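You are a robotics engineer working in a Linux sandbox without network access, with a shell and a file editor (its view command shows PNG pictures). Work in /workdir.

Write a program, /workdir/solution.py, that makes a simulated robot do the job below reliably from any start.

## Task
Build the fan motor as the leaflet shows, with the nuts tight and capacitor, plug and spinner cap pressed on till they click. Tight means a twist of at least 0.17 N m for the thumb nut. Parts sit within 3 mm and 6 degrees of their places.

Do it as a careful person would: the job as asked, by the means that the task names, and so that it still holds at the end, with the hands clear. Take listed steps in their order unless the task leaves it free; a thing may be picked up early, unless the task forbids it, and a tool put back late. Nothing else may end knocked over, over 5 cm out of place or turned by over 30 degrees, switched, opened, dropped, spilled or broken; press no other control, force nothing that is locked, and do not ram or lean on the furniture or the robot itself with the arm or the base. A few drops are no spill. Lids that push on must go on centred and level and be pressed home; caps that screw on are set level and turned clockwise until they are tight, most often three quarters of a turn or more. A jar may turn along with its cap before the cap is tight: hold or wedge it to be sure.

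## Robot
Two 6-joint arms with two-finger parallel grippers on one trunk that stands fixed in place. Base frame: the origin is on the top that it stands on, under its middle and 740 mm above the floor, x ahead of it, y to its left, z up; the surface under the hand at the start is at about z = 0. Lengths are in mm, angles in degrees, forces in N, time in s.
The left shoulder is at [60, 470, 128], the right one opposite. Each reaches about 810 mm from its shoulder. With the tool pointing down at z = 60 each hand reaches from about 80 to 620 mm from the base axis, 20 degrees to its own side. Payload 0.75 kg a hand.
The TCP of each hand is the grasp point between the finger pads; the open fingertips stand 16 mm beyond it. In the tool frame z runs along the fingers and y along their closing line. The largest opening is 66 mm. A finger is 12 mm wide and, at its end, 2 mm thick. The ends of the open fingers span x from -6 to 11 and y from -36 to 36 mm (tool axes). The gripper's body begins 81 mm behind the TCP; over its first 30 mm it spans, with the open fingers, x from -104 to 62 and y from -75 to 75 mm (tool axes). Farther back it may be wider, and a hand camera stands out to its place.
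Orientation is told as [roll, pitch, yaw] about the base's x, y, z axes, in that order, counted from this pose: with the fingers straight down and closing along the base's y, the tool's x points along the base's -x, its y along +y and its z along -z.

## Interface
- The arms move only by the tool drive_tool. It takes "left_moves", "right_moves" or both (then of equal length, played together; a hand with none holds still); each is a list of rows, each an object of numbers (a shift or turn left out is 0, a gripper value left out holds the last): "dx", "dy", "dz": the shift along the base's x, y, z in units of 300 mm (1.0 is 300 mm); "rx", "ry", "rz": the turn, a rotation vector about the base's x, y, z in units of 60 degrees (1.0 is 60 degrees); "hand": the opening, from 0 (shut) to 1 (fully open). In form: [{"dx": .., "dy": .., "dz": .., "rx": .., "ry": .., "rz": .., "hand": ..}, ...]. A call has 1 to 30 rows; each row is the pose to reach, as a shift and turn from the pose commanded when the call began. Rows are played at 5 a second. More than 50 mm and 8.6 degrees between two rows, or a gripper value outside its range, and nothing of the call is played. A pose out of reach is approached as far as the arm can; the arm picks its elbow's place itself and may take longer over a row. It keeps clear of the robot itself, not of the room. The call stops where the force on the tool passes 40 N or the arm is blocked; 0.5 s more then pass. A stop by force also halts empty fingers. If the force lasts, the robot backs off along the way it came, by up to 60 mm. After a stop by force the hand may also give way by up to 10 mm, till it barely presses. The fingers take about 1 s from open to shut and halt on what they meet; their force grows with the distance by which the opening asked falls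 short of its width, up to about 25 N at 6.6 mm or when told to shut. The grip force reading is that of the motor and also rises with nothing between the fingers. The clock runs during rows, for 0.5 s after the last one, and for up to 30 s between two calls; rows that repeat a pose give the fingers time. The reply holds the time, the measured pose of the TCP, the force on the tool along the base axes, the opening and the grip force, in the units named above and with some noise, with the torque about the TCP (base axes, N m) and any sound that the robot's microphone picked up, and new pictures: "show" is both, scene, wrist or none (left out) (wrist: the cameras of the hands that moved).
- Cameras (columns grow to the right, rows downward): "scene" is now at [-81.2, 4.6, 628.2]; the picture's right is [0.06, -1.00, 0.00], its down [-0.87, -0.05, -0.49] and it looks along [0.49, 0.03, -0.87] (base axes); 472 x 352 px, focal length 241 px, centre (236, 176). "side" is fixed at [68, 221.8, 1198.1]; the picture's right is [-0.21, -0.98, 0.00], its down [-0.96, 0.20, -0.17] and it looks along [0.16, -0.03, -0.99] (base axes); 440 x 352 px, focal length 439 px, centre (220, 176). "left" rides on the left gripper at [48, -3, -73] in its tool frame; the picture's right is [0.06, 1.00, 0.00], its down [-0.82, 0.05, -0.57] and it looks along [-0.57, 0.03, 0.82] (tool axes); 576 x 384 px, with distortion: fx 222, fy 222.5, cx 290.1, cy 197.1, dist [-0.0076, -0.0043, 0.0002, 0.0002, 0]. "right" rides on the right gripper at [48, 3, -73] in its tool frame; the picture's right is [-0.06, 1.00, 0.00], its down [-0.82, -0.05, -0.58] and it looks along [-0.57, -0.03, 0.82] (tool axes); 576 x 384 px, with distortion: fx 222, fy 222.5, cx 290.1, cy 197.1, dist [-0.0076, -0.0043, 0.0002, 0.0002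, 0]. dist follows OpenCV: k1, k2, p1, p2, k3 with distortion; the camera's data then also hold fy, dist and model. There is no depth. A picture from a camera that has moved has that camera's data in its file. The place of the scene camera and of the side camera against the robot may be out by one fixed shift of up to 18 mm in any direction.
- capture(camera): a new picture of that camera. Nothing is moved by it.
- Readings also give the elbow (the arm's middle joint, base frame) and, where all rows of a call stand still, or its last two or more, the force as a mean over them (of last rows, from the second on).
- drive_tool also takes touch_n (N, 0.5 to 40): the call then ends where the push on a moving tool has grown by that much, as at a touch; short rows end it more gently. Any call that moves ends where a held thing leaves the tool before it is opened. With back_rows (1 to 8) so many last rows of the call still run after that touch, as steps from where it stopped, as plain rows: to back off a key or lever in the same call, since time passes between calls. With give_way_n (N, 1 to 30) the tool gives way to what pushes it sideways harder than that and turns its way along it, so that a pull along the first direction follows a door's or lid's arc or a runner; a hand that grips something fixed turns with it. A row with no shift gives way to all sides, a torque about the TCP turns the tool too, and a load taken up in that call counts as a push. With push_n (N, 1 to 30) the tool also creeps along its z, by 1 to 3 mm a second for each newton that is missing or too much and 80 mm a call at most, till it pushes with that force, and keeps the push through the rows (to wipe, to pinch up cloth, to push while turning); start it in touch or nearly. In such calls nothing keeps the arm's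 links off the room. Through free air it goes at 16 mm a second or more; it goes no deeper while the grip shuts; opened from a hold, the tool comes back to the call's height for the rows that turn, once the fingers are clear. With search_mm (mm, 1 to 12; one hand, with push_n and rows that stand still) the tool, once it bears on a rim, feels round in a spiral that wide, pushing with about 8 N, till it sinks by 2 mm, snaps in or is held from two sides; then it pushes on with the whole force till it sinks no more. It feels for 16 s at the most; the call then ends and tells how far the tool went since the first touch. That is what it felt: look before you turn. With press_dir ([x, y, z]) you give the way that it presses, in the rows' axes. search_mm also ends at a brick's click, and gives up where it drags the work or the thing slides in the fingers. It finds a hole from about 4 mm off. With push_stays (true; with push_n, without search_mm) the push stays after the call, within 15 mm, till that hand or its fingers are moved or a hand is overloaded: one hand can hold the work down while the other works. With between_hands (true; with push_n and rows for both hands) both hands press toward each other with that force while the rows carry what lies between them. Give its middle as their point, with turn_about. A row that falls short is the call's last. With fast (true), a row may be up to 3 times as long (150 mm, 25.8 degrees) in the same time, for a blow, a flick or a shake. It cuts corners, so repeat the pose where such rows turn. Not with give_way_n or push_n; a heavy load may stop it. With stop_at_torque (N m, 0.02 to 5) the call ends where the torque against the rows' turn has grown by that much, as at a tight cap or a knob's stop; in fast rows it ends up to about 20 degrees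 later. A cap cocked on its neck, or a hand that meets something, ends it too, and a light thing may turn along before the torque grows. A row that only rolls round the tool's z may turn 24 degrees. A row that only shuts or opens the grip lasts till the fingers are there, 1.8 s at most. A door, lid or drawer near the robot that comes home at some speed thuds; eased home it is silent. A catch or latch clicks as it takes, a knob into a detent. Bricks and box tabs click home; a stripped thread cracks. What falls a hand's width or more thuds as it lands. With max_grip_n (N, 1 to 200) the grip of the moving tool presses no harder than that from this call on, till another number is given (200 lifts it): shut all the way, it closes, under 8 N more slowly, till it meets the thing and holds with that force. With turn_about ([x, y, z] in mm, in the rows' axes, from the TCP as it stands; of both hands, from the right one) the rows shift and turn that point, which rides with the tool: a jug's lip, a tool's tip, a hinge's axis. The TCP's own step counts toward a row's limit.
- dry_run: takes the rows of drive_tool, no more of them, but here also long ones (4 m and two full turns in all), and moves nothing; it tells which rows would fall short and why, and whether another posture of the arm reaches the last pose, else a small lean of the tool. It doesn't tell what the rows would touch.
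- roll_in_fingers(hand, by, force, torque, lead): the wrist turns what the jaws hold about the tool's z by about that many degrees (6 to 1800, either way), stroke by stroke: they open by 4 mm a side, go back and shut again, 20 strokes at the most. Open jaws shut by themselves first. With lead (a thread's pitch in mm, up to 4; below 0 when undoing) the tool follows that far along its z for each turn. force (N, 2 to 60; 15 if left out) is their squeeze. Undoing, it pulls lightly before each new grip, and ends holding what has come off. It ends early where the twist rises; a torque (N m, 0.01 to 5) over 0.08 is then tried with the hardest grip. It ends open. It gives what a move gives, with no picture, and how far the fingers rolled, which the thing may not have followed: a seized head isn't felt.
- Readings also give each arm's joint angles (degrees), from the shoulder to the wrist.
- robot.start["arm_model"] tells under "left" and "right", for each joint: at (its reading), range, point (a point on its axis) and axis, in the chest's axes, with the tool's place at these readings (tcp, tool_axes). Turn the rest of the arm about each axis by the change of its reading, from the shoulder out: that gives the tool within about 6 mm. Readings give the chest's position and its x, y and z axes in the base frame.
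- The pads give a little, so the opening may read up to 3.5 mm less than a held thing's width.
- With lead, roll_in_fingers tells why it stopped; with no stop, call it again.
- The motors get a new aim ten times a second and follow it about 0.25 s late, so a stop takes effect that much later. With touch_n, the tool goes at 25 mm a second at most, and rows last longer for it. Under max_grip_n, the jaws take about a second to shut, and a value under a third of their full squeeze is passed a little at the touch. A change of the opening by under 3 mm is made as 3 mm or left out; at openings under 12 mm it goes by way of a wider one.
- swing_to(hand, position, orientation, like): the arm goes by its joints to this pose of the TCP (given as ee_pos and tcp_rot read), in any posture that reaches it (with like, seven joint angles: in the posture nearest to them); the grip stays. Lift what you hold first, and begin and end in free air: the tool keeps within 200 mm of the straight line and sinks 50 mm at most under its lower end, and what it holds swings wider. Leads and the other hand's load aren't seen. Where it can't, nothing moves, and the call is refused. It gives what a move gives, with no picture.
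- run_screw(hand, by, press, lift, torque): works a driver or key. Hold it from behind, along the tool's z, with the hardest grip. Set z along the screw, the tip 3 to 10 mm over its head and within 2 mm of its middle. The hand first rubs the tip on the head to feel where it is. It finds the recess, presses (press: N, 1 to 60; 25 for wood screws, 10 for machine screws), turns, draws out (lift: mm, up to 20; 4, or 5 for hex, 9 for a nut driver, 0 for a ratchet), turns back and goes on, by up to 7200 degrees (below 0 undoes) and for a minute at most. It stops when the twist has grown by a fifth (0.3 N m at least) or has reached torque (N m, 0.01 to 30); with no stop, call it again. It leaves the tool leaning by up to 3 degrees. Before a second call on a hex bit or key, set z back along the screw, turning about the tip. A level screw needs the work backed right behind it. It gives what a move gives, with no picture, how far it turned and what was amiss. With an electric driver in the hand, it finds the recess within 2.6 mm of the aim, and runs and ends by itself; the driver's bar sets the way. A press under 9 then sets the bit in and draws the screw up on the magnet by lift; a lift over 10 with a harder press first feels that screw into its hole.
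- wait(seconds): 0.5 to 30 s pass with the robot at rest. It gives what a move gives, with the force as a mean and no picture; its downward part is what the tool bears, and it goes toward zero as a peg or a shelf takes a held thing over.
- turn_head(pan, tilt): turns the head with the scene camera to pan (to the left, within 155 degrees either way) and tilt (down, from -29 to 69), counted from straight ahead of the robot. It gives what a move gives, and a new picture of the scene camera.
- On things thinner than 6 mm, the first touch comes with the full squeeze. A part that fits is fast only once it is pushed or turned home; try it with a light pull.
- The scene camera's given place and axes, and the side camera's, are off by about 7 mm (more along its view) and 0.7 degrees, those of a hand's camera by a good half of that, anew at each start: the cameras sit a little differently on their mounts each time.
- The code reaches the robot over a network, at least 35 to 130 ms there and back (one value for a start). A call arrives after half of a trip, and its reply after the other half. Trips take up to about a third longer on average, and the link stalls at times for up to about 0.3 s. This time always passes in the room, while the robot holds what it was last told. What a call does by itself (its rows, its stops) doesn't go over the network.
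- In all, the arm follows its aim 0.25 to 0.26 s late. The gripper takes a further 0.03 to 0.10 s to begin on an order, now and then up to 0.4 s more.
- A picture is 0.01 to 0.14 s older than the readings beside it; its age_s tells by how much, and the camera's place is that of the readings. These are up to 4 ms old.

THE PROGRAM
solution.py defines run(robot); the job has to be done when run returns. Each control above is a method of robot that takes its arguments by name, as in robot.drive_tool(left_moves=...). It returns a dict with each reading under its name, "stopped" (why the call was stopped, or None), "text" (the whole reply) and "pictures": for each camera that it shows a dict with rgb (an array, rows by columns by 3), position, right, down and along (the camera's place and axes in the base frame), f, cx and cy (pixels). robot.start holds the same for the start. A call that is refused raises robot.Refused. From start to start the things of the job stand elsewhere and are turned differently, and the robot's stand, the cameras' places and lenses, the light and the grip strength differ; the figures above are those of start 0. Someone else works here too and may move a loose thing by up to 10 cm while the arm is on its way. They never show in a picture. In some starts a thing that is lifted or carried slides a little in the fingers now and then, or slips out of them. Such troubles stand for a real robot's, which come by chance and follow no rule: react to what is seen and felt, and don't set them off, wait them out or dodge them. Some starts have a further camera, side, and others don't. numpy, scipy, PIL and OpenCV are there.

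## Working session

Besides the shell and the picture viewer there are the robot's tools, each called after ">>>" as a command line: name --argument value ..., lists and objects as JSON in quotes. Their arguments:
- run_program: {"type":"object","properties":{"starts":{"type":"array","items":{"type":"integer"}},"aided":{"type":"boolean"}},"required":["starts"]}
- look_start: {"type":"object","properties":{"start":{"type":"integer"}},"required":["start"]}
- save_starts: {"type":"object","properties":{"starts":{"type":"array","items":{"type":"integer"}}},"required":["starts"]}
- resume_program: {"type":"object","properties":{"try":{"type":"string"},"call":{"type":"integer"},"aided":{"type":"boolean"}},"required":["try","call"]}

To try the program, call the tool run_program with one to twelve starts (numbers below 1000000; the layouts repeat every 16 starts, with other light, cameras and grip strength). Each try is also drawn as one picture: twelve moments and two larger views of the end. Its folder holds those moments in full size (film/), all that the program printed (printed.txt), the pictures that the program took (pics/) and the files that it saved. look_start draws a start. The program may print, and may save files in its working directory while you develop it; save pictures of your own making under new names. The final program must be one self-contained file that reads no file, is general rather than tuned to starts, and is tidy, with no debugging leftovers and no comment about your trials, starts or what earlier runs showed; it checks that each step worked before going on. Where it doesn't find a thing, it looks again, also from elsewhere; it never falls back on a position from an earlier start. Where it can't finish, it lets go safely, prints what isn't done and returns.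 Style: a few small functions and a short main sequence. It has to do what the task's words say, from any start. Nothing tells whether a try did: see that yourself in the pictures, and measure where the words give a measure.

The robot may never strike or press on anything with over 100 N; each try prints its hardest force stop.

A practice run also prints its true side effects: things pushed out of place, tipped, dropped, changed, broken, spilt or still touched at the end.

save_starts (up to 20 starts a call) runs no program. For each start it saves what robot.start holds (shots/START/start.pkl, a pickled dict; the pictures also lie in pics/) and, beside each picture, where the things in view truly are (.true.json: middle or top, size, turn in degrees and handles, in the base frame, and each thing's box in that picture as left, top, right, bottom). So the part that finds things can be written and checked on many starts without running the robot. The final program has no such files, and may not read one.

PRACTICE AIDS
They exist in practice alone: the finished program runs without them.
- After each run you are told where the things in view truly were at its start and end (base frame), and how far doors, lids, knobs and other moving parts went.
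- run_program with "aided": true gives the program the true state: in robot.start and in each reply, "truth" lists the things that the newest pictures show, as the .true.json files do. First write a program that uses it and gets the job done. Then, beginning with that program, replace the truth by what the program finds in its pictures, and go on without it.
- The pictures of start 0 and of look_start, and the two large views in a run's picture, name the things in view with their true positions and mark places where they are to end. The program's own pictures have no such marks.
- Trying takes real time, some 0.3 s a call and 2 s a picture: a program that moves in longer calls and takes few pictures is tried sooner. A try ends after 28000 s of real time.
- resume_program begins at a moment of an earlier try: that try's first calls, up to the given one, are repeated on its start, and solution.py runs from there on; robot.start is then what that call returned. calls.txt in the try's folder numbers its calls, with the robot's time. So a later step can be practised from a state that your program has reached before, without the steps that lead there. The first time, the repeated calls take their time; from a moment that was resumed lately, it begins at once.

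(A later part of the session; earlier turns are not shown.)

>>> run_program --starts '[0,1,2,4,5,6]' --aided false

```text
start 0: the program ran to its end; ended at 144 s after 134 calls; force stops 0; side effects: none; picture: runs/004_start0/film.png
truly, at the start (base frame, mm): motor bearing middle [335.0, -163.0, 17.0], turned -141.0 degrees; stator yoke middle [187.0, 283.0, 13.0], turned 146.0 degrees; red wound pole middle [444.0, 149.0, 26.0], turned -32.0 degrees; yellow wound pole middle [318.0, -324.0, 26.0], turned -176.0 degrees; red wound pole middle [172.0, -84.0, 26.0], turned -23.0 degrees; yellow wound pole middle [159.0, 16.0, 26.0], turned 40.0 degrees; rotor middle [487.0, -215.0, 71.0], turned 118.0 degrees; brass spacer middle [252.0, 72.0, 17.0], turned 73.0 degrees; motor bearing middle [415.0, 72.0, 5.0], turned 11.0 degrees; front end shield middle [401.0, 283.0, 19.0], turned 63.0 degrees; drive collar middle [480.0, -298.0, 5.0], turned -21.0 degrees; fan impeller middle [407.0, 558.0, 13.0], turned 11.0 degrees; thumb nut middle [171.0, 77.0, 8.0], turned 36.0 degrees; thumb nut middle [249.0, 137.0, 18.0], turned 157.0 degrees; thumb nut middle [138.0, 135.0, 8.0], turned -25.0 degrees; thumb nut middle [203.0, 134.0, 8.0], turned 96.0 degrees
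truly, at the end (base frame, mm): motor bearing middle [335.0, -163.0, 17.0], turned -141.0 degrees; stator yoke middle [187.0, 283.0, 13.0], turned 146.0 degrees; red wound pole middle [444.0, 149.0, 26.0], turned -32.0 degrees; yellow wound pole middle [318.0, -324.0, 26.0], turned -176.0 degrees; red wound pole middle [172.0, -84.0, 26.0], turned -23.0 degrees; yellow wound pole middle [159.0, 16.0, 26.0], turned 40.0 degrees; rotor middle [487.0, -215.0, 71.0], turned 118.0 degrees; brass spacer middle [252.0, 72.0, 17.0], turned 73.0 degrees; motor bearing middle [415.0, 72.0, 5.0], turned 11.0 degrees; front end shield middle [401.0, 283.0, 19.0], turned 63.0 degrees; drive collar middle [480.0, -298.0, 5.0], turned -21.0 degrees; fan impeller middle [407.0, 558.0, 13.0], turned 11.0 degrees; thumb nut middle [171.0, 77.0, 8.0], turned 36.0 degrees; thumb nut middle [249.0, 137.0, 18.0], turned 157.0 degrees; thumb nut middle [138.0, 135.0, 8.0], turned -25.0 degrees; thumb nut middle [203.0, 134.0, 8.0], turned 96.0 degrees
-1.7, 1.5, 0.0] None t 106.5
SHOT 105 left
left go [343.3 266.3 150. ] err [ 1.8 -1.3 -7.9] rot [0.6 0.8 0.2] F [4.7, -1.5, 1.1] None t 108.1
left go [343.3 266.3 150. ] err [ 0.4 -0.4 -0.9] rot [-0.1  0.4  0.1] F [2.1, -1.7, -1.2] None t 109.1
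SHOT 107 left
left go [220.7 180.5 150. ] err [-2.4  1.4  6.5] rot [ 1.8 -1.3 -0.2] F [-0.5, 3.2, -1.7] None t 111.7
left go [220.7 180.5 150. ] err [ 0.6 -2.6  4.4] rot [-0.4 -0.2  0.4] F [-0.2, -0.1, 1.3] None t 112.7
SHOT 109 left
left go [324.  116.6 163.7] err [-1.3  0.9 -4.1] rot [ 0.6  0.1 -0.5] F [-2.3, 4.0, -1.3] None t 115.3
left go [324.  116.6 163.7] err [-0.1  0.1 -1.7] rot [0.4 0.1 0.1] F [-2.5, 3.7, -2.4] None t 116.3
SHOT 111 left
left go [343.3 126.9 169.5] err [ 0.3 -1.3  2. ] rot [ 0.4 -0.6 -0.2] F [-2.4, 3.8, -2.2] None t 118.3
left go [343.3 126.9 169.5] err [ 1.2 -0.9  1.8] rot [-0.1 -0.1  0.3] F [0.8, -0.9, 1.5] None t 119.3
SHOT 113 left
left go [243.4 135.9 274.2] err [  4.   -1.2 -13.2] rot [1.7 1.6 0.7] F [-0.3, 0.0, -3.0] None t 122.5
left go [243.4 135.9 274.2] err [0.7 0.1 0.6] rot [ 0.2  0.3 -0. ] F [0.5, 0.1, -2.1] None t 123.5
SHOT 115 left
left go [347.3 131.9 196.1] err [-5.4  2.1 10.4] rot [-2.   1.   0.2] F [-4.5, 5.0, -2.4] None t 125.5
left go [347.3 131.9 196.1] err [1.8 1.5 0.2] rot [-0.1  0.3  0.2] F [-4.7, 4.7, -3.1] None t 126.5
SHOT 117 left
left go [354.  155.2 163.7] err [ -0.8  -3.7 -10. ] rot [ 1.6  1.3 -0.1] F [4.4, -3.6, 0.1] None t 127.5
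left go [324.  155.2 163.7] err [ 0.5  2.2 -0. ] rot [-0.1 -0.4 -0.1] F [4.2, -4.6, 0.8] None t 128.5
SHOT 119 left
left go [294.  155.2 163.7] err [2.4 0.7 1.8] rot [-0.2 -0.4  0. ] F [2.4, -3.7, 0.4] None t 129.3
left go [324.  155.2 163.7] err [-4.4  1.3  7.9] rot [-1.1 -1.1  0. ] F [-2.3, 2.8, -1.3] None t 130.3
SHOT 121 left
left go [324.  185.2 163.7] err [ 1.8 -4.3 -7.5] rot [ 1.1  0.8 -0. ] F [3.0, -2.9, 1.2] None t 131.1
left go [324.  155.2 163.7] err [0.8 5.3 7.6] rot [-1.3 -0.6 -0. ] F [-3.1, 3.3, -1.2] None t 132.1
SHOT 123 left
left go [324.  125.2 163.7] err [-1.2 -0.2 -0.4] rot [-0.1  0.  -0. ] F [-2.2, 3.6, -2.6] None t 133.1
left go [324.  155.2 163.7] err [ 0.2 -5.  -8.8] rot [1.6 1.1 0.1] F [3.0, -3.7, 0.9] None t 134.1
SHOT 125 left
left go [324.  155.2 193.7] err [ 0.4  1.7 -4.8] rot [0.1 0.2 0.1] F [-0.3, 0.2, -2.1] None t 135.1
left go [324.  155.2 163.7] err [0.2 0.7 7.7] rot [-0.4 -0.6  0.1] F [2.4, -2.6, 1.7] None t 136.1
SHOT 127 left
SHOT 129 left
SHOT 131 left
SHOT 132 left
SHOT 133 left
SHOT 134 left

start 1: the program ran to its end; ended at 145 s after 134 calls; force stops 0; side effects: none; picture: runs/004_start1/film.png
truly, at the start (base frame, mm): motor bearing middle [453.0, 52.0, 5.0], turned -93.0 degrees; stator yoke middle [159.0, 297.0, 13.0], turned -92.0 degrees; red wound pole middle [313.0, -189.0, 38.0], turned -152.0 degrees; yellow wound pole middle [450.0, -309.0, 26.0], turned 37.0 degrees; red wound pole middle [240.0, -20.0, 38.0], turned 100.0 degrees; yellow wound pole middle [162.0, -23.0, 26.0], turned 40.0 degrees; rotor middle [280.0, -322.0, 71.0], turned 124.0 degrees; brass spacer middle [381.0, -109.0, 19.0], turned 175.0 degrees; motor bearing middle [407.0, 155.0, 10.0], turned -31.0 degrees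; front end shield middle [401.0, 288.0, 19.0], turned 72.0 degrees; drive collar middle [332.0, 17.0, 5.0], turned -173.0 degrees; fan impeller middle [341.0, 508.0, 13.0], turned -12.0 degrees; thumb nut middle [463.0, -95.0, 8.0], turned 78.0 degrees; thumb nut middle [160.0, 125.0, 8.0], turned 56.0 degrees; thumb nut middle [186.0, -175.0, 8.0], turned -20.0 degrees; thumb nut middle [163.0, -247.0, 8.0], turned -37.0 degrees
truly, at the end (base frame, mm): motor bearing middle [453.0, 52.0, 5.0], turned -93.0 degrees; stator yoke middle [159.0, 297.0, 13.0], turned -92.0 degrees; red wound pole middle [313.0, -189.0, 38.0], turned -152.0 degrees; yellow wound pole middle [450.0, -309.0, 26.0], turned 37.0 degrees; red wound pole middle [240.0, -20.0, 38.0], turned 100.0 degrees; yellow wound pole middle [162.0, -23.0, 26.0], turned 40.0 degrees; rotor middle [280.0, -322.0, 71.0], turned 124.0 degrees; motor bearing middle [407.0, 155.0, 10.0], turned -31.0 degrees; front end shield middle [401.0, 288.0, 19.0], turned 72.0 degrees; drive collar middle [332.0, 17.0, 5.0], turned -173.0 degrees; fan impeller middle [341.0, 508.0, 13.0], turned -12.0 degrees; thumb nut middle [463.0, -95.0, 8.0], turned 78.0 degrees; thumb nut middle [160.0, 125.0, 8.0], turned 56.0 degrees; thumb nut middle [186.0, -175.0, 8.0], turned -20.0 degrees; thumb nut middle [163.0, -247.0, 8.0], turned -37.0 degrees; fan capacitor middle [384.0, -304.0, 8.0], turned -89.0 degrees
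 3.6, -1.5] None t 107.0
SHOT 105 left
left go [309.2 281.6 150. ] err [ 1.2 -2.1 -1.1] rot [0.2 0.7 0.2] F [3.8, -2.0, 0.8] None t 108.6
left go [309.2 281.6 150. ] err [ 0.1 -0.3 -0.2] rot [0. 0. 0.] F [3.9, -2.3, 1.5] None t 109.6
SHOT 107 left
left go [186.6 195.8 150. ] err [0.6 3.1 0.9] rot [ 1.6 -0.9  0.3] F [-0.2, 4.1, -1.3] None t 112.2
left go [186.6 195.8 150. ] err [-1.7 -0.7  0.3] rot [ 0.5  0.  -0.2] F [-0.5, 0.3, -0.5] None t 113.1
SHOT 109 left
left go [289.9 131.9 163.7] err [-0.1 -1.  -0.4] rot [ 0.6 -0.6  0.1] F [-2.5, 4.9, -2.2] None t 115.7
left go [289.9 131.9 163.7] err [ 0.2 -1.  -0.3] rot [ 0.3 -0.1  0.1] F [-1.0, 2.8, -0.7] None t 116.7
SHOT 111 left
left go [309.2 142.2 169.5] err [-1.1  0.7 -0.9] rot [ 0.3 -0.2 -0.2] F [-2.7, 3.1, -1.8] None t 118.8
left go [309.2 142.2 169.5] err [0.8 0.3 1.2] rot [ 0.1 -0.4 -0. ] F [-2.1, 4.0, -1.1] None t 119.7
SHOT 113 left
left go [209.3 151.2 274.2] err [  3.8  -4.4 -10. ] rot [1.9 1.8 0.8] F [0.0, -0.1, -2.4] None t 123.0
left go [209.3 151.2 274.2] err [-0.9 -1.1  4.3] rot [-0.2  0.2 -0.1] F [2.0, -4.2, 2.5] None t 124.0
SHOT 115 left
left go [313.2 147.2 196.1] err [-4.6  3.4  6.4] rot [-1.8  1.2  0.3] F [-4.9, 4.1, -2.2] None t 126.0
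left go [313.2 147.2 196.1] err [2.2 1.5 0.2] rot [-0.1 -0.1  0.2] F [-3.2, 4.5, -2.8] None t 127.0
SHOT 117 left
left go [319.9 170.4 163.7] err [-0.2 -4.1 -6.9] rot [ 1.6  1.2 -0.1] F [2.7, -2.9, 0.8] None t 128.0
left go [289.9 170.4 163.7] err [ 2.8  3.8 -0.7] rot [-0.3 -0.4 -0.1] F [2.5, -4.1, 0.4] None t 129.0
SHOT 119 left
left go [259.9 170.4 163.7] err [-0.3 -0.7  1.3] rot [-0.1 -0.4  0. ] F [2.7, -3.9, 0.5] None t 129.8
left go [289.9 170.4 163.7] err [-4.5  3.1  6.1] rot [-0.9 -0.9  0. ] F [-3.2, 3.4, -1.6] None t 130.8
SHOT 121 left
left go [289.9 200.4 163.7] err [ 2.7 -6.5 -5.8] rot [ 0.8  0.9 -0.2] F [3.7, -3.4, 0.4] None t 131.6
left go [289.9 170.4 163.7] err [-1.   6.2  6.8] rot [-0.8 -0.4  0.4] F [-2.3, 3.1, -2.3] None t 132.6
SHOT 123 left
left go [289.9 140.4 163.7] err [ 0.9  1.5 -0.7] rot [-0.1 -0.1 -0.1] F [-2.1, 3.0, -1.8] None t 133.6
left go [289.9 170.4 163.7] err [ 0.5 -6.3 -7.7] rot [ 1.   0.7 -0.1] F [2.3, -3.2, -0.1] None t 134.6
SHOT 125 left
left go [289.9 170.4 193.7] err [-1.   0.2 -4.5] rot [ 0.7  0.6 -0.1] F [0.0, -0.9, -2.6] None t 135.6
left go [289.9 170.4 163.7] err [1.1 0.1 5.4] rot [-0.5 -0.5  0. ] F [2.7, -4.1, 1.2] None t 136.6
SHOT 127 left
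SHOT 129 left
SHOT 131 left
SHOT 132 left
SHOT 133 left
SHOT 134 left

start 2: the program ran to its end; ended at 144 s after 134 calls; force stops 0; side effects: none; picture: runs/004_start2/film.png
truly, at the start (base frame, mm): motor bearing middle [115.0, -12.0, 5.0], turned -37.0 degrees; stator yoke middle [80.0, 277.0, 13.0], turned -37.0 degrees; red wound pole middle [138.0, 231.0, 14.0], turned 2.0 degrees; yellow wound pole middle [254.0, -242.0, 38.0], turned -19.0 degrees; red wound pole middle [286.0, -79.0, 38.0], turned 82.0 degrees; yellow wound pole middle [358.0, -270.0, 38.0], turned -81.0 degrees; rotor middle [114.0, -253.0, 71.0], turned 136.0 degrees; brass spacer middle [385.0, 67.0, 7.0], turned -124.0 degrees; motor bearing middle [335.0, 85.0, 15.0], turned 21.0 degrees; front end shield middle [287.0, 313.0, 19.0], turned 123.0 degrees; drive collar middle [58.0, 86.0, 5.0], turned 6.0 degrees; fan impeller middle [247.0, 515.0, 13.0], turned -110.0 degrees; thumb nut middle [307.0, -228.0, 20.0], turned 79.0 degrees; thumb nut middle [339.0, -361.0, 8.0], turned 168.0 degrees; thumb nut middle [84.0, -133.0, 8.0], turned 20.0 degrees; thumb nut middle [221.0, -343.0, 10.0], turned 45.0 degrees
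truly, at the end (base frame, mm): motor bearing middle [115.0, -12.0, 5.0], turned -37.0 degrees; stator yoke middle [80.0, 277.0, 13.0], turned -37.0 degrees; red wound pole middle [138.0, 231.0, 14.0], turned 2.0 degrees; yellow wound pole middle [254.0, -242.0, 38.0], turned -19.0 degrees; red wound pole middle [286.0, -79.0, 38.0], turned 82.0 degrees; yellow wound pole middle [358.0, -270.0, 38.0], turned -81.0 degrees; rotor middle [114.0, -253.0, 71.0], turned 136.0 degrees; brass spacer middle [385.0, 67.0, 7.0], turned -124.0 degrees; motor bearing middle [335.0, 85.0, 15.0], turned 21.0 degrees; front end shield middle [287.0, 313.0, 19.0], turned 123.0 degrees; drive collar middle [58.0, 86.0, 5.0], turned 6.0 degrees; fan impeller middle [247.0, 515.0, 13.0], turned -110.0 degrees; thumb nut middle [307.0, -228.0, 20.0], turned 79.0 degrees; thumb nut middle [339.0, -361.0, 8.0], turned 168.0 degrees; thumb nut middle [84.0, -133.0, 8.0], turned 20.0 degrees; thumb nut middle [221.0, -343.0, 10.0], turned 45.0 degrees
1.3, 0.5] None t 105.7
SHOT 105 left
left go [281.4 197.  150. ] err [-1.1 -3.1 -3.4] rot [0.7 0.6 0. ] F [3.7, -2.8, 0.8] None t 107.3
left go [281.4 197.  150. ] err [ 0.5 -1.  -1.4] rot [-0.1  0.3 -0.1] F [2.5, -3.2, 0.2] None t 108.3
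SHOT 107 left
left go [158.9 111.2 150. ] err [-0.1  3.4  5. ] rot [ 1.6 -1.4  0. ] F [0.3, 3.9, -1.2] None t 110.9
left go [158.9 111.2 150. ] err [-0.4 -1.7  3.3] rot [-0.1 -0.4 -0.1] F [-0.4, 0.5, 0.2] None t 111.9
SHOT 109 left
left go [262.2  47.3 163.7] err [ 0.9  2.3 -5.2] rot [ 0.6 -0.1  0. ] F [-2.0, 5.6, -2.2] None t 114.5
left go [262.2  47.3 163.7] err [ 0.3 -0.2 -1. ] rot [0.1 0.1 0.2] F [-2.8, 4.5, -2.1] None t 115.5
SHOT 111 left
left go [281.4  57.6 169.5] err [-1.5 -1.8 -1.2] rot [ 0.5 -0.4 -0.3] F [-2.2, 2.8, -2.0] None t 117.5
left go [281.4  57.6 169.5] err [ 0.9 -0.6 -0.5] rot [0.2 0.2 0.3] F [-0.6, 2.5, -1.4] None t 118.5
SHOT 113 left
left go [181.5  66.6 274.2] err [  2.2  -6.3 -10.5] rot [1.8 1.8 0.5] F [-0.3, -0.1, -3.3] None t 121.7
left go [181.5  66.6 274.2] err [1.1 1.  3.4] rot [-0.2  0.2  0. ] F [2.0, -6.1, 3.2] None t 122.6
SHOT 115 left
left go [285.4  62.5 196.1] err [-3.3  5.3 10.4] rot [-1.6  1.5  0.6] F [-3.7, 6.3, -2.9] None t 124.6
left go [285.4  62.5 196.1] err [3.  1.5 0.7] rot [ 0.1  0.1 -0.2] F [-3.4, 6.7, -1.9] None t 125.6
SHOT 117 left
left go [292.2  85.8 163.7] err [ -0.8  -3.4 -13.8] rot [ 1.5  0.9 -0.3] F [2.7, -4.7, 0.8] None t 126.7
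left go [262.2  85.8 163.7] err [2.3 0.6 2. ] rot [-0.1 -0.3  0.1] F [2.5, -5.2, 0.2] None t 127.7
SHOT 119 left
left go [232.2  85.8 163.7] err [-1.3 -0.5  1.8] rot [ 0.2 -0.2  0.2] F [1.8, -4.3, 1.1] None t 128.5
left go [262.2  85.8 163.7] err [-3.7  3.5 10.2] rot [-1.4 -0.7 -0.3] F [-2.2, 4.0, -1.3] None t 129.5
SHOT 121 left
left go [262.2 115.8 163.7] err [-0.4 -4.3 -9.3] rot [1.2 0.6 0.2] F [2.6, -5.5, -0.3] None t 130.3
left go [262.2  85.8 163.7] err [ 1.9  4.9 11.5] rot [-1.5 -0.6  0.2] F [-1.7, 4.2, -2.0] None t 131.3
SHOT 123 left
left go [262.2  55.8 163.7] err [ 0.3  0.3 -1.9] rot [ 0.1  0.2 -0.3] F [-2.3, 5.4, -1.8] None t 132.3
left go [262.2  85.8 163.7] err [ -1.   -3.9 -11.3] rot [1.5 0.6 0.3] F [2.2, -4.3, 0.8] None t 133.3
SHOT 125 left
left go [262.2  85.8 193.7] err [ 0.9 -0.7 -6.4] rot [ 0.2 -0.1 -0.3] F [0.5, -0.6, -2.7] None t 134.3
left go [262.2  85.8 163.7] err [-0.1  1.1  6.1] rot [-0.1 -0.2 -0.1] F [3.1, -4.6, 1.2] None t 135.3
SHOT 127 left
SHOT 129 left
SHOT 131 left
SHOT 132 left
SHOT 133 left
SHOT 134 left

start 4: the program ran to its end; ended at 149 s after 134 calls; force stops 0; side effects: none; picture: runs/004_start4/film.png
truly, at the start (base frame, mm): motor bearing middle [532.0, -167.0, 5.0], turned 129.0 degrees; stator yoke middle [163.0, 317.0, 13.0], turned -167.0 degrees; red wound pole middle [178.0, 141.0, 26.0], turned -4.0 degrees; yellow wound pole middle [162.0, -34.0, 26.0], turned 94.0 degrees; red wound pole middle [476.0, -192.0, 26.0], turned 172.0 degrees; yellow wound pole middle [302.0, -155.0, 38.0], turned 4.0 degrees; rotor middle [328.0, -276.0, 71.0], turned 48.0 degrees; brass spacer middle [302.0, -57.0, 19.0], turned 149.0 degrees; motor bearing middle [235.0, 204.0, 11.0], turned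 101.0 degrees; front end shield middle [338.0, 385.0, 19.0], turned -112.0 degrees; drive collar middle [107.0, 157.0, 5.0], turned -46.0 degrees; fan impeller middle [349.0, 593.0, 13.0], turned -109.0 degrees; thumb nut middle [408.0, 274.0, 8.0], turned -13.0 degrees; thumb nut middle [179.0, -201.0, 11.0], turned -86.0 degrees; thumb nut middle [450.0, -20.0, 8.0], turned 58.0 degrees; thumb nut middle [427.0, -120.0, 20.0], turned -131.0 degrees
truly, at the end (base frame, mm): motor bearing middle [532.0, -167.0, 5.0], turned 129.0 degrees; stator yoke middle [163.0, 317.0, 13.0], turned -167.0 degrees; red wound pole middle [178.0, 141.0, 26.0], turned -4.0 degrees; yellow wound pole middle [162.0, -34.0, 26.0], turned 94.0 degrees; red wound pole middle [476.0, -192.0, 26.0], turned 172.0 degrees; yellow wound pole middle [302.0, -155.0, 38.0], turned 4.0 degrees; rotor middle [328.0, -276.0, 71.0], turned 48.0 degrees; brass spacer middle [302.0, -57.0, 19.0], turned 149.0 degrees; motor bearing middle [235.0, 204.0, 11.0], turned 101.0 degrees; front end shield middle [338.0, 385.0, 19.0], turned -112.0 degrees; drive collar middle [107.0, 157.0, 5.0], turned -46.0 degrees; fan impeller middle [349.0, 593.0, 13.0], turned -109.0 degrees; thumb nut middle [408.0, 274.0, 8.0], turned -13.0 degrees; thumb nut middle [179.0, -201.0, 11.0], turned -86.0 degrees; thumb nut middle [450.0, -20.0, 8.0], turned 58.0 degrees; thumb nut middle [427.0, -120.0, 20.0], turned -131.0 degrees
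8, 3.1, -1.1] None t 110.2
SHOT 105 left
left go [331.4 316.2 150. ] err [ 0.6 -1.4 -1.8] rot [ 0.3  0.8 -0.2] F [3.3, -1.3, 0.3] None t 111.8
left go [331.4 316.2 150. ] err [-0.1 -0.1 -0.8] rot [-0.2  0.2  0.1] F [3.9, -1.3, 1.7] None t 112.9
SHOT 107 left
left go [208.9 230.3 150. ] err [-2.3  4.   3.3] rot [ 1.8 -0.7 -0.2] F [0.2, 2.8, -1.1] None t 115.5
left go [208.9 230.3 150. ] err [ 1.2 -1.7  2.6] rot [-0.1 -0.4  0.3] F [-1.3, 1.0, 0.1] None t 116.5
SHOT 109 left
left go [312.2 166.5 163.7] err [ 0.3 -1.1 -3.4] rot [ 0.6 -0.2 -0.5] F [-3.1, 2.9, -1.9] None t 119.2
left go [312.2 166.5 163.7] err [ 0.3 -1.2 -3.3] rot [0.3 0.3 0.2] F [0.5, -0.6, -0.5] None t 120.2
SHOT 111 left
left go [331.4 176.8 169.5] err [-2.1 -1.6  2. ] rot [ 0.3 -0.3 -0.1] F [-4.3, 3.6, -1.2] None t 122.2
left go [331.4 176.8 169.5] err [1.5 0.9 2.2] rot [ 0.2 -0.5  0.5] F [-0.2, 0.8, 1.1] None t 123.2
SHOT 113 left
left go [231.5 185.7 274.2] err [  4.2  -3.1 -10.1] rot [1.7 2.1 0.3] F [0.1, 0.3, -3.1] None t 126.5
left go [231.5 185.7 274.2] err [-0.5 -2.2  3.3] rot [-0.5  0.  -0.3] F [3.0, -3.3, 2.8] None t 127.5
SHOT 115 left
left go [335.5 181.7 196.1] err [-5.2  4.1  5. ] rot [-1.4  0.5  0.7] F [-3.9, 3.9, -1.7] None t 129.5
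left go [335.5 181.7 196.1] err [ 2.   1.2 -0.4] rot [-0.3  0.3  0. ] F [-3.9, 2.7, -2.4] None t 130.6
SHOT 117 left
left go [342.2 205.  163.7] err [ 0.6 -2.5 -5.9] rot [ 1.3  1.2 -0. ] F [3.0, -2.9, 0.5] None t 131.6
left go [312.2 205.  163.7] err [1.8 1.5 0.5] rot [ 0.1 -0.5 -0.1] F [3.1, -3.8, 1.5] None t 132.6
SHOT 119 left
left go [282.2 205.  163.7] err [ 2.6  0.1 -0.5] rot [-0.4 -0.2 -0.1] F [2.4, -2.7, 1.3] None t 133.4
left go [312.2 205.  163.7] err [-6.4  1.2  6.1] rot [-0.7 -0.8 -0.1] F [-3.6, 1.4, -2.2] None t 134.4
SHOT 121 left
left go [312.2 235.  163.7] err [ 2.6 -2.2 -5.7] rot [0.8 1.1 0. ] F [4.2, -2.3, 0.1] None t 135.3
left go [312.2 205.  163.7] err [-2.6  4.1  6.8] rot [-1.  -0.7 -0. ] F [-2.0, 2.6, -1.4] None t 136.3
SHOT 123 left
left go [312.2 175.  163.7] err [-1.8  0.3 -0.9] rot [-0.1 -0.1  0.1] F [-3.0, 3.7, -2.1] None t 137.1
left go [312.2 205.  163.7] err [ 3.6 -3.7 -6.6] rot [1.  0.8 0.1] F [3.0, -4.0, 1.0] None t 138.1
SHOT 125 left
left go [312.2 205.  193.7] err [ 1.2 -0.4 -4. ] rot [0.3 0.1 0.1] F [-0.1, 0.3, -1.9] None t 139.2
left go [312.2 205.  163.7] err [ 1.3 -1.   9.3] rot [-0.3 -0.4  0.1] F [3.1, -2.3, 1.1] None t 140.2
SHOT 127 left
SHOT 129 left
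SHOT 131 left
SHOT 132 left
SHOT 133 left
SHOT 134 left

start 5: the program crashed; ended at 0 s after 0 calls; force stops 0; side effects: none; picture: runs/004_start5/film.png
truly, at the start (base frame, mm): motor bearing middle [389.0, 261.0, 15.0], turned 169.0 degrees; stator yoke middle [122.0, 252.0, 13.0], turned -79.0 degrees; red wound pole middle [179.0, 148.0, 26.0], turned 102.0 degrees; yellow wound pole middle [457.0, -164.0, 26.0], turned 45.0 degrees; red wound pole middle [378.0, -203.0, 26.0], turned 93.0 degrees; yellow wound pole middle [308.0, -194.0, 26.0], turned -80.0 degrees; rotor middle [424.0, 39.0, 83.0], turned 104.0 degrees; brass spacer middle [429.0, 119.0, 7.0], turned 102.0 degrees; motor bearing middle [319.0, 81.0, 17.0], turned 66.0 degrees; front end shield middle [334.0, 429.0, 19.0], turned -87.0 degrees; fan impeller middle [332.0, 623.0, 13.0], turned -93.0 degrees; thumb nut middle [143.0, 24.0, 8.0], turned 54.0 degrees; thumb nut middle [286.0, -94.0, 20.0], turned -45.0 degrees; thumb nut middle [138.0, -64.0, 8.0], turned -2.0 degrees; thumb nut middle [447.0, -105.0, 8.0], turned -11.0 degrees; fan capacitor middle [419.0, 170.0, 8.0], turned -171.0 degrees
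truly, at the end (base frame, mm): motor bearing middle [389.0, 261.0, 15.0], turned 169.0 degrees; stator yoke middle [122.0, 252.0, 13.0], turned -79.0 degrees; red wound pole middle [179.0, 148.0, 26.0], turned 102.0 degrees; yellow wound pole middle [457.0, -164.0, 26.0], turned 45.0 degrees; red wound pole middle [378.0, -203.0, 26.0], turned 93.0 degrees; yellow wound pole middle [308.0, -194.0, 26.0], turned -80.0 degrees; rotor middle [424.0, 39.0, 83.0], turned 104.0 degrees; brass spacer middle [429.0, 119.0, 7.0], turned 102.0 degrees; motor bearing middle [319.0, 81.0, 17.0], turned 66.0 degrees; front end shield middle [334.0, 429.0, 19.0], turned -87.0 degrees; fan impeller middle [332.0, 623.0, 13.0], turned -93.0 degrees; thumb nut middle [143.0, 24.0, 8.0], turned 54.0 degrees; thumb nut middle [286.0, -94.0, 20.0], turned -45.0 degrees; thumb nut middle [138.0, -64.0, 8.0], turned -2.0 degrees; thumb nut middle [447.0, -105.0, 8.0], turned -11.0 degrees; fan capacitor middle [419.0, 170.0, 8.0], turned -171.0 degrees
Traceback (most recent call last):
  File "solution.py", line 50, in run
    B=findbase(robot.start['pictures']['scene']); B[2]=30; print(B)
  File "solution.py", line 46, in findbase
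    P=P[k]; return (np.percentile(P,2,axis=0)+np.percentile(P,98,axis=0))/2
                    ~~~~~~~~~~~~~^^^^^^^^^^^^
IndexError: index -1 is out of bounds for axis 0 with size 0

start 6: the program ran to its end; ended at 138 s after 134 calls; force stops 0; side effects: none; picture: runs/004_start6/film.png
truly, at the start (base frame, mm): motor bearing middle [226.0, 159.0, 5.0], turned 136.0 degrees; stator yoke middle [236.0, 325.0, 13.0], turned -143.0 degrees; red wound pole middle [501.0, -124.0, 26.0], turned -40.0 degrees; yellow wound pole middle [390.0, 31.0, 26.0], turned 53.0 degrees; red wound pole middle [357.0, -204.0, 38.0], turned -100.0 degrees; yellow wound pole middle [258.0, -93.0, 38.0], turned 3.0 degrees; rotor middle [426.0, -319.0, 71.0], turned -75.0 degrees; brass spacer middle [456.0, -150.0, 7.0], turned -79.0 degrees; motor bearing middle [411.0, 212.0, 5.0], turned 179.0 degrees; front end shield middle [386.0, 341.0, 19.0], turned -80.0 degrees; drive collar middle [81.0, -157.0, 5.0], turned 119.0 degrees; fan impeller middle [357.0, 550.0, 13.0], turned -16.0 degrees; thumb nut middle [377.0, -97.0, 20.0], turned 114.0 degrees; thumb nut middle [161.0, -37.0, 8.0], turned 101.0 degrees; thumb nut middle [281.0, -282.0, 20.0], turned 119.0 degrees; thumb nut middle [424.0, 99.0, 8.0], turned 45.0 degrees
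truly, at the end (base frame, mm): motor bearing middle [226.0, 159.0, 5.0], turned 136.0 degrees; stator yoke middle [236.0, 325.0, 13.0], turned -143.0 degrees; red wound pole middle [501.0, -124.0, 26.0], turned -40.0 degrees; yellow wound pole middle [390.0, 31.0, 26.0], turned 53.0 degrees; red wound pole middle [357.0, -204.0, 38.0], turned -100.0 degrees; yellow wound pole middle [258.0, -93.0, 38.0], turned 3.0 degrees; rotor middle [426.0, -319.0, 71.0], turned -75.0 degrees; motor bearing middle [411.0, 212.0, 5.0], turned 179.0 degrees; front end shield middle [386.0, 341.0, 19.0], turned -80.0 degrees; drive collar middle [81.0, -157.0, 5.0], turned 119.0 degrees; fan impeller middle [357.0, 550.0, 13.0], turned -16.0 degrees; thumb nut middle [377.0, -97.0, 20.0], turned 114.0 degrees; thumb nut middle [161.0, -37.0, 8.0], turned 101.0 degrees; thumb nut middle [281.0, -282.0, 20.0], turned 119.0 degrees; thumb nut middle [424.0, 99.0, 8.0], turned 45.0 degrees; fan capacitor middle [223.0, -188.0, 20.0], turned -177.0 degrees
7, 2.4] None t 101.4
SHOT 105 left
left go [309.  249.6 150. ] err [-1.4 -1.3 -8.4] rot [ 1.1  1.2 -0.1] F [3.9, -3.2, 1.1] None t 102.9
left go [309.  249.6 150. ] err [-0.3  0.1 -0.9] rot [ 0.1 -0.2 -0.1] F [3.4, -3.0, -0.4] None t 103.8
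SHOT 107 left
left go [186.4 163.7 150. ] err [-0.2  4.5  5.7] rot [ 1.2 -1.3  0.2] F [0.5, 4.0, -1.9] None t 106.4
left go [186.4 163.7 150. ] err [-1.5 -0.8  1. ] rot [ 0.4 -0.   0.4] F [-0.6, 3.2, 0.0] None t 107.3
SHOT 109 left
left go [289.7  99.9 163.7] err [-0.1 -2.2 -2.7] rot [ 0.6 -0.6 -0.4] F [-3.5, 4.2, -2.4] None t 109.9
left go [289.7  99.9 163.7] err [ 0.4 -0.8 -2.3] rot [0.4 0.1 0.2] F [-2.9, 3.1, -1.3] None t 110.8
SHOT 111 left
left go [309.  110.2 169.5] err [-0.4  0.5 -3.6] rot [ 0.8 -0.1 -0.3] F [-2.5, 2.8, -3.3] None t 112.8
left go [309.  110.2 169.5] err [ 0.3 -0.6 -1.9] rot [0.4 0.  0.1] F [-0.8, 1.8, -2.1] None t 113.7
SHOT 113 left
left go [209.1 119.1 274.2] err [ 4.4 -3.3 -4. ] rot [1.5 2.9 0.7] F [0.2, 0.4, -1.9] None t 116.9
left go [209.1 119.1 274.2] err [ 0.8 -2.   3.8] rot [-0.4 -0.1 -0.4] F [3.2, -5.2, 2.5] None t 117.8
SHOT 115 left
left go [313.  115.1 196.1] err [-5.4  5.5  8.6] rot [-1.6  1.4  0.9] F [-3.8, 3.9, -3.0] None t 119.8
left go [313.  115.1 196.1] err [1.3 1.1 0.4] rot [ 0.1 -0.1 -0. ] F [-3.2, 6.1, -2.4] None t 120.7
SHOT 117 left
left go [319.7 138.4 163.7] err [  0.6  -4.9 -10.2] rot [ 1.5  1.2 -0.3] F [3.4, -4.2, 0.9] None t 121.7
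left go [289.7 138.4 163.7] err [1.1 1.6 0.6] rot [-0.1 -0.4  0.4] F [4.1, -4.4, 0.6] None t 122.6
SHOT 119 left
left go [259.7 138.4 163.7] err [2.  0.3 1. ] rot [-0.1 -0.3 -0.1] F [3.9, -4.2, 0.7] None t 123.3
left go [289.7 138.4 163.7] err [-5.6  3.2  9.1] rot [-1.2 -0.9 -0.2] F [-2.3, 3.6, -2.4] None t 124.3
SHOT 121 left
left go [289.7 168.4 163.7] err [ 2.  -4.7 -8.2] rot [ 1.1  1.  -0.3] F [2.6, -4.4, 0.4] None t 125.0
left go [289.7 138.4 163.7] err [-1.9  5.   7.2] rot [-0.8 -0.6  0.4] F [-2.0, 4.3, -2.6] None t 126.0
SHOT 123 left
left go [289.7 108.4 163.7] err [ 0.7  1.5 -0.3] rot [-0.2 -0.2  0. ] F [-2.7, 5.0, -1.5] None t 127.0
left go [289.7 138.4 163.7] err [  1.   -5.7 -10.5] rot [ 1.3  0.8 -0.2] F [2.7, -4.3, 0.7] None t 127.9
SHOT 125 left
left go [289.7 138.4 193.7] err [-0.9  1.  -5.4] rot [0.7 0.4 0.1] F [-0.8, -0.2, -2.4] None t 128.9
left go [289.7 138.4 163.7] err [ 1.1 -0.7  6.2] rot [-0.7 -0.4 -0.1] F [2.8, -4.8, 1.7] None t 129.9
SHOT 127 left
SHOT 129 left
SHOT 131 left
SHOT 132 left
SHOT 133 left
SHOT 134 left
```

```bash
ls -la --time-style=full-iso /workdir/runs/*/printed.txt
```

```text
-rw-r--r-- 1 agent agent  2623 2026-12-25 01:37:37.955097906 +0000 /workdir/runs/002_start0/printed.txt
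-rw-r--r-- 1 agent agent 23504 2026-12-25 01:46:41.899097906 +0000 /workdir/runs/003_start0/printed.txt
-rw-r--r-- 1 agent agent  3344 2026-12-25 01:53:15.371097906 +0000 /workdir/runs/004_start0/printed.txt
-rw-r--r-- 1 agent agent  3341 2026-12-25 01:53:40.075097906 +0000 /workdir/runs/004_start1/printed.txt
-rw-r--r-- 1 agent agent  3347 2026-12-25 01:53:27.087097906 +0000 /workdir/runs/004_start2/printed.txt
-rw-r--r-- 1 agent agent  3347 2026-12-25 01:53:26.575097906 +0000 /workdir/runs/004_start4/printed.txt
-rw-r--r-- 1 agent agent  1971 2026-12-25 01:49:53.135097906 +0000 /workdir/runs/004_start5/printed.txt
-rw-r--r-- 1 agent agent  3343 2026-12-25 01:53:35.803097906 +0000 /workdir/runs/004_start6/printed.txt
```

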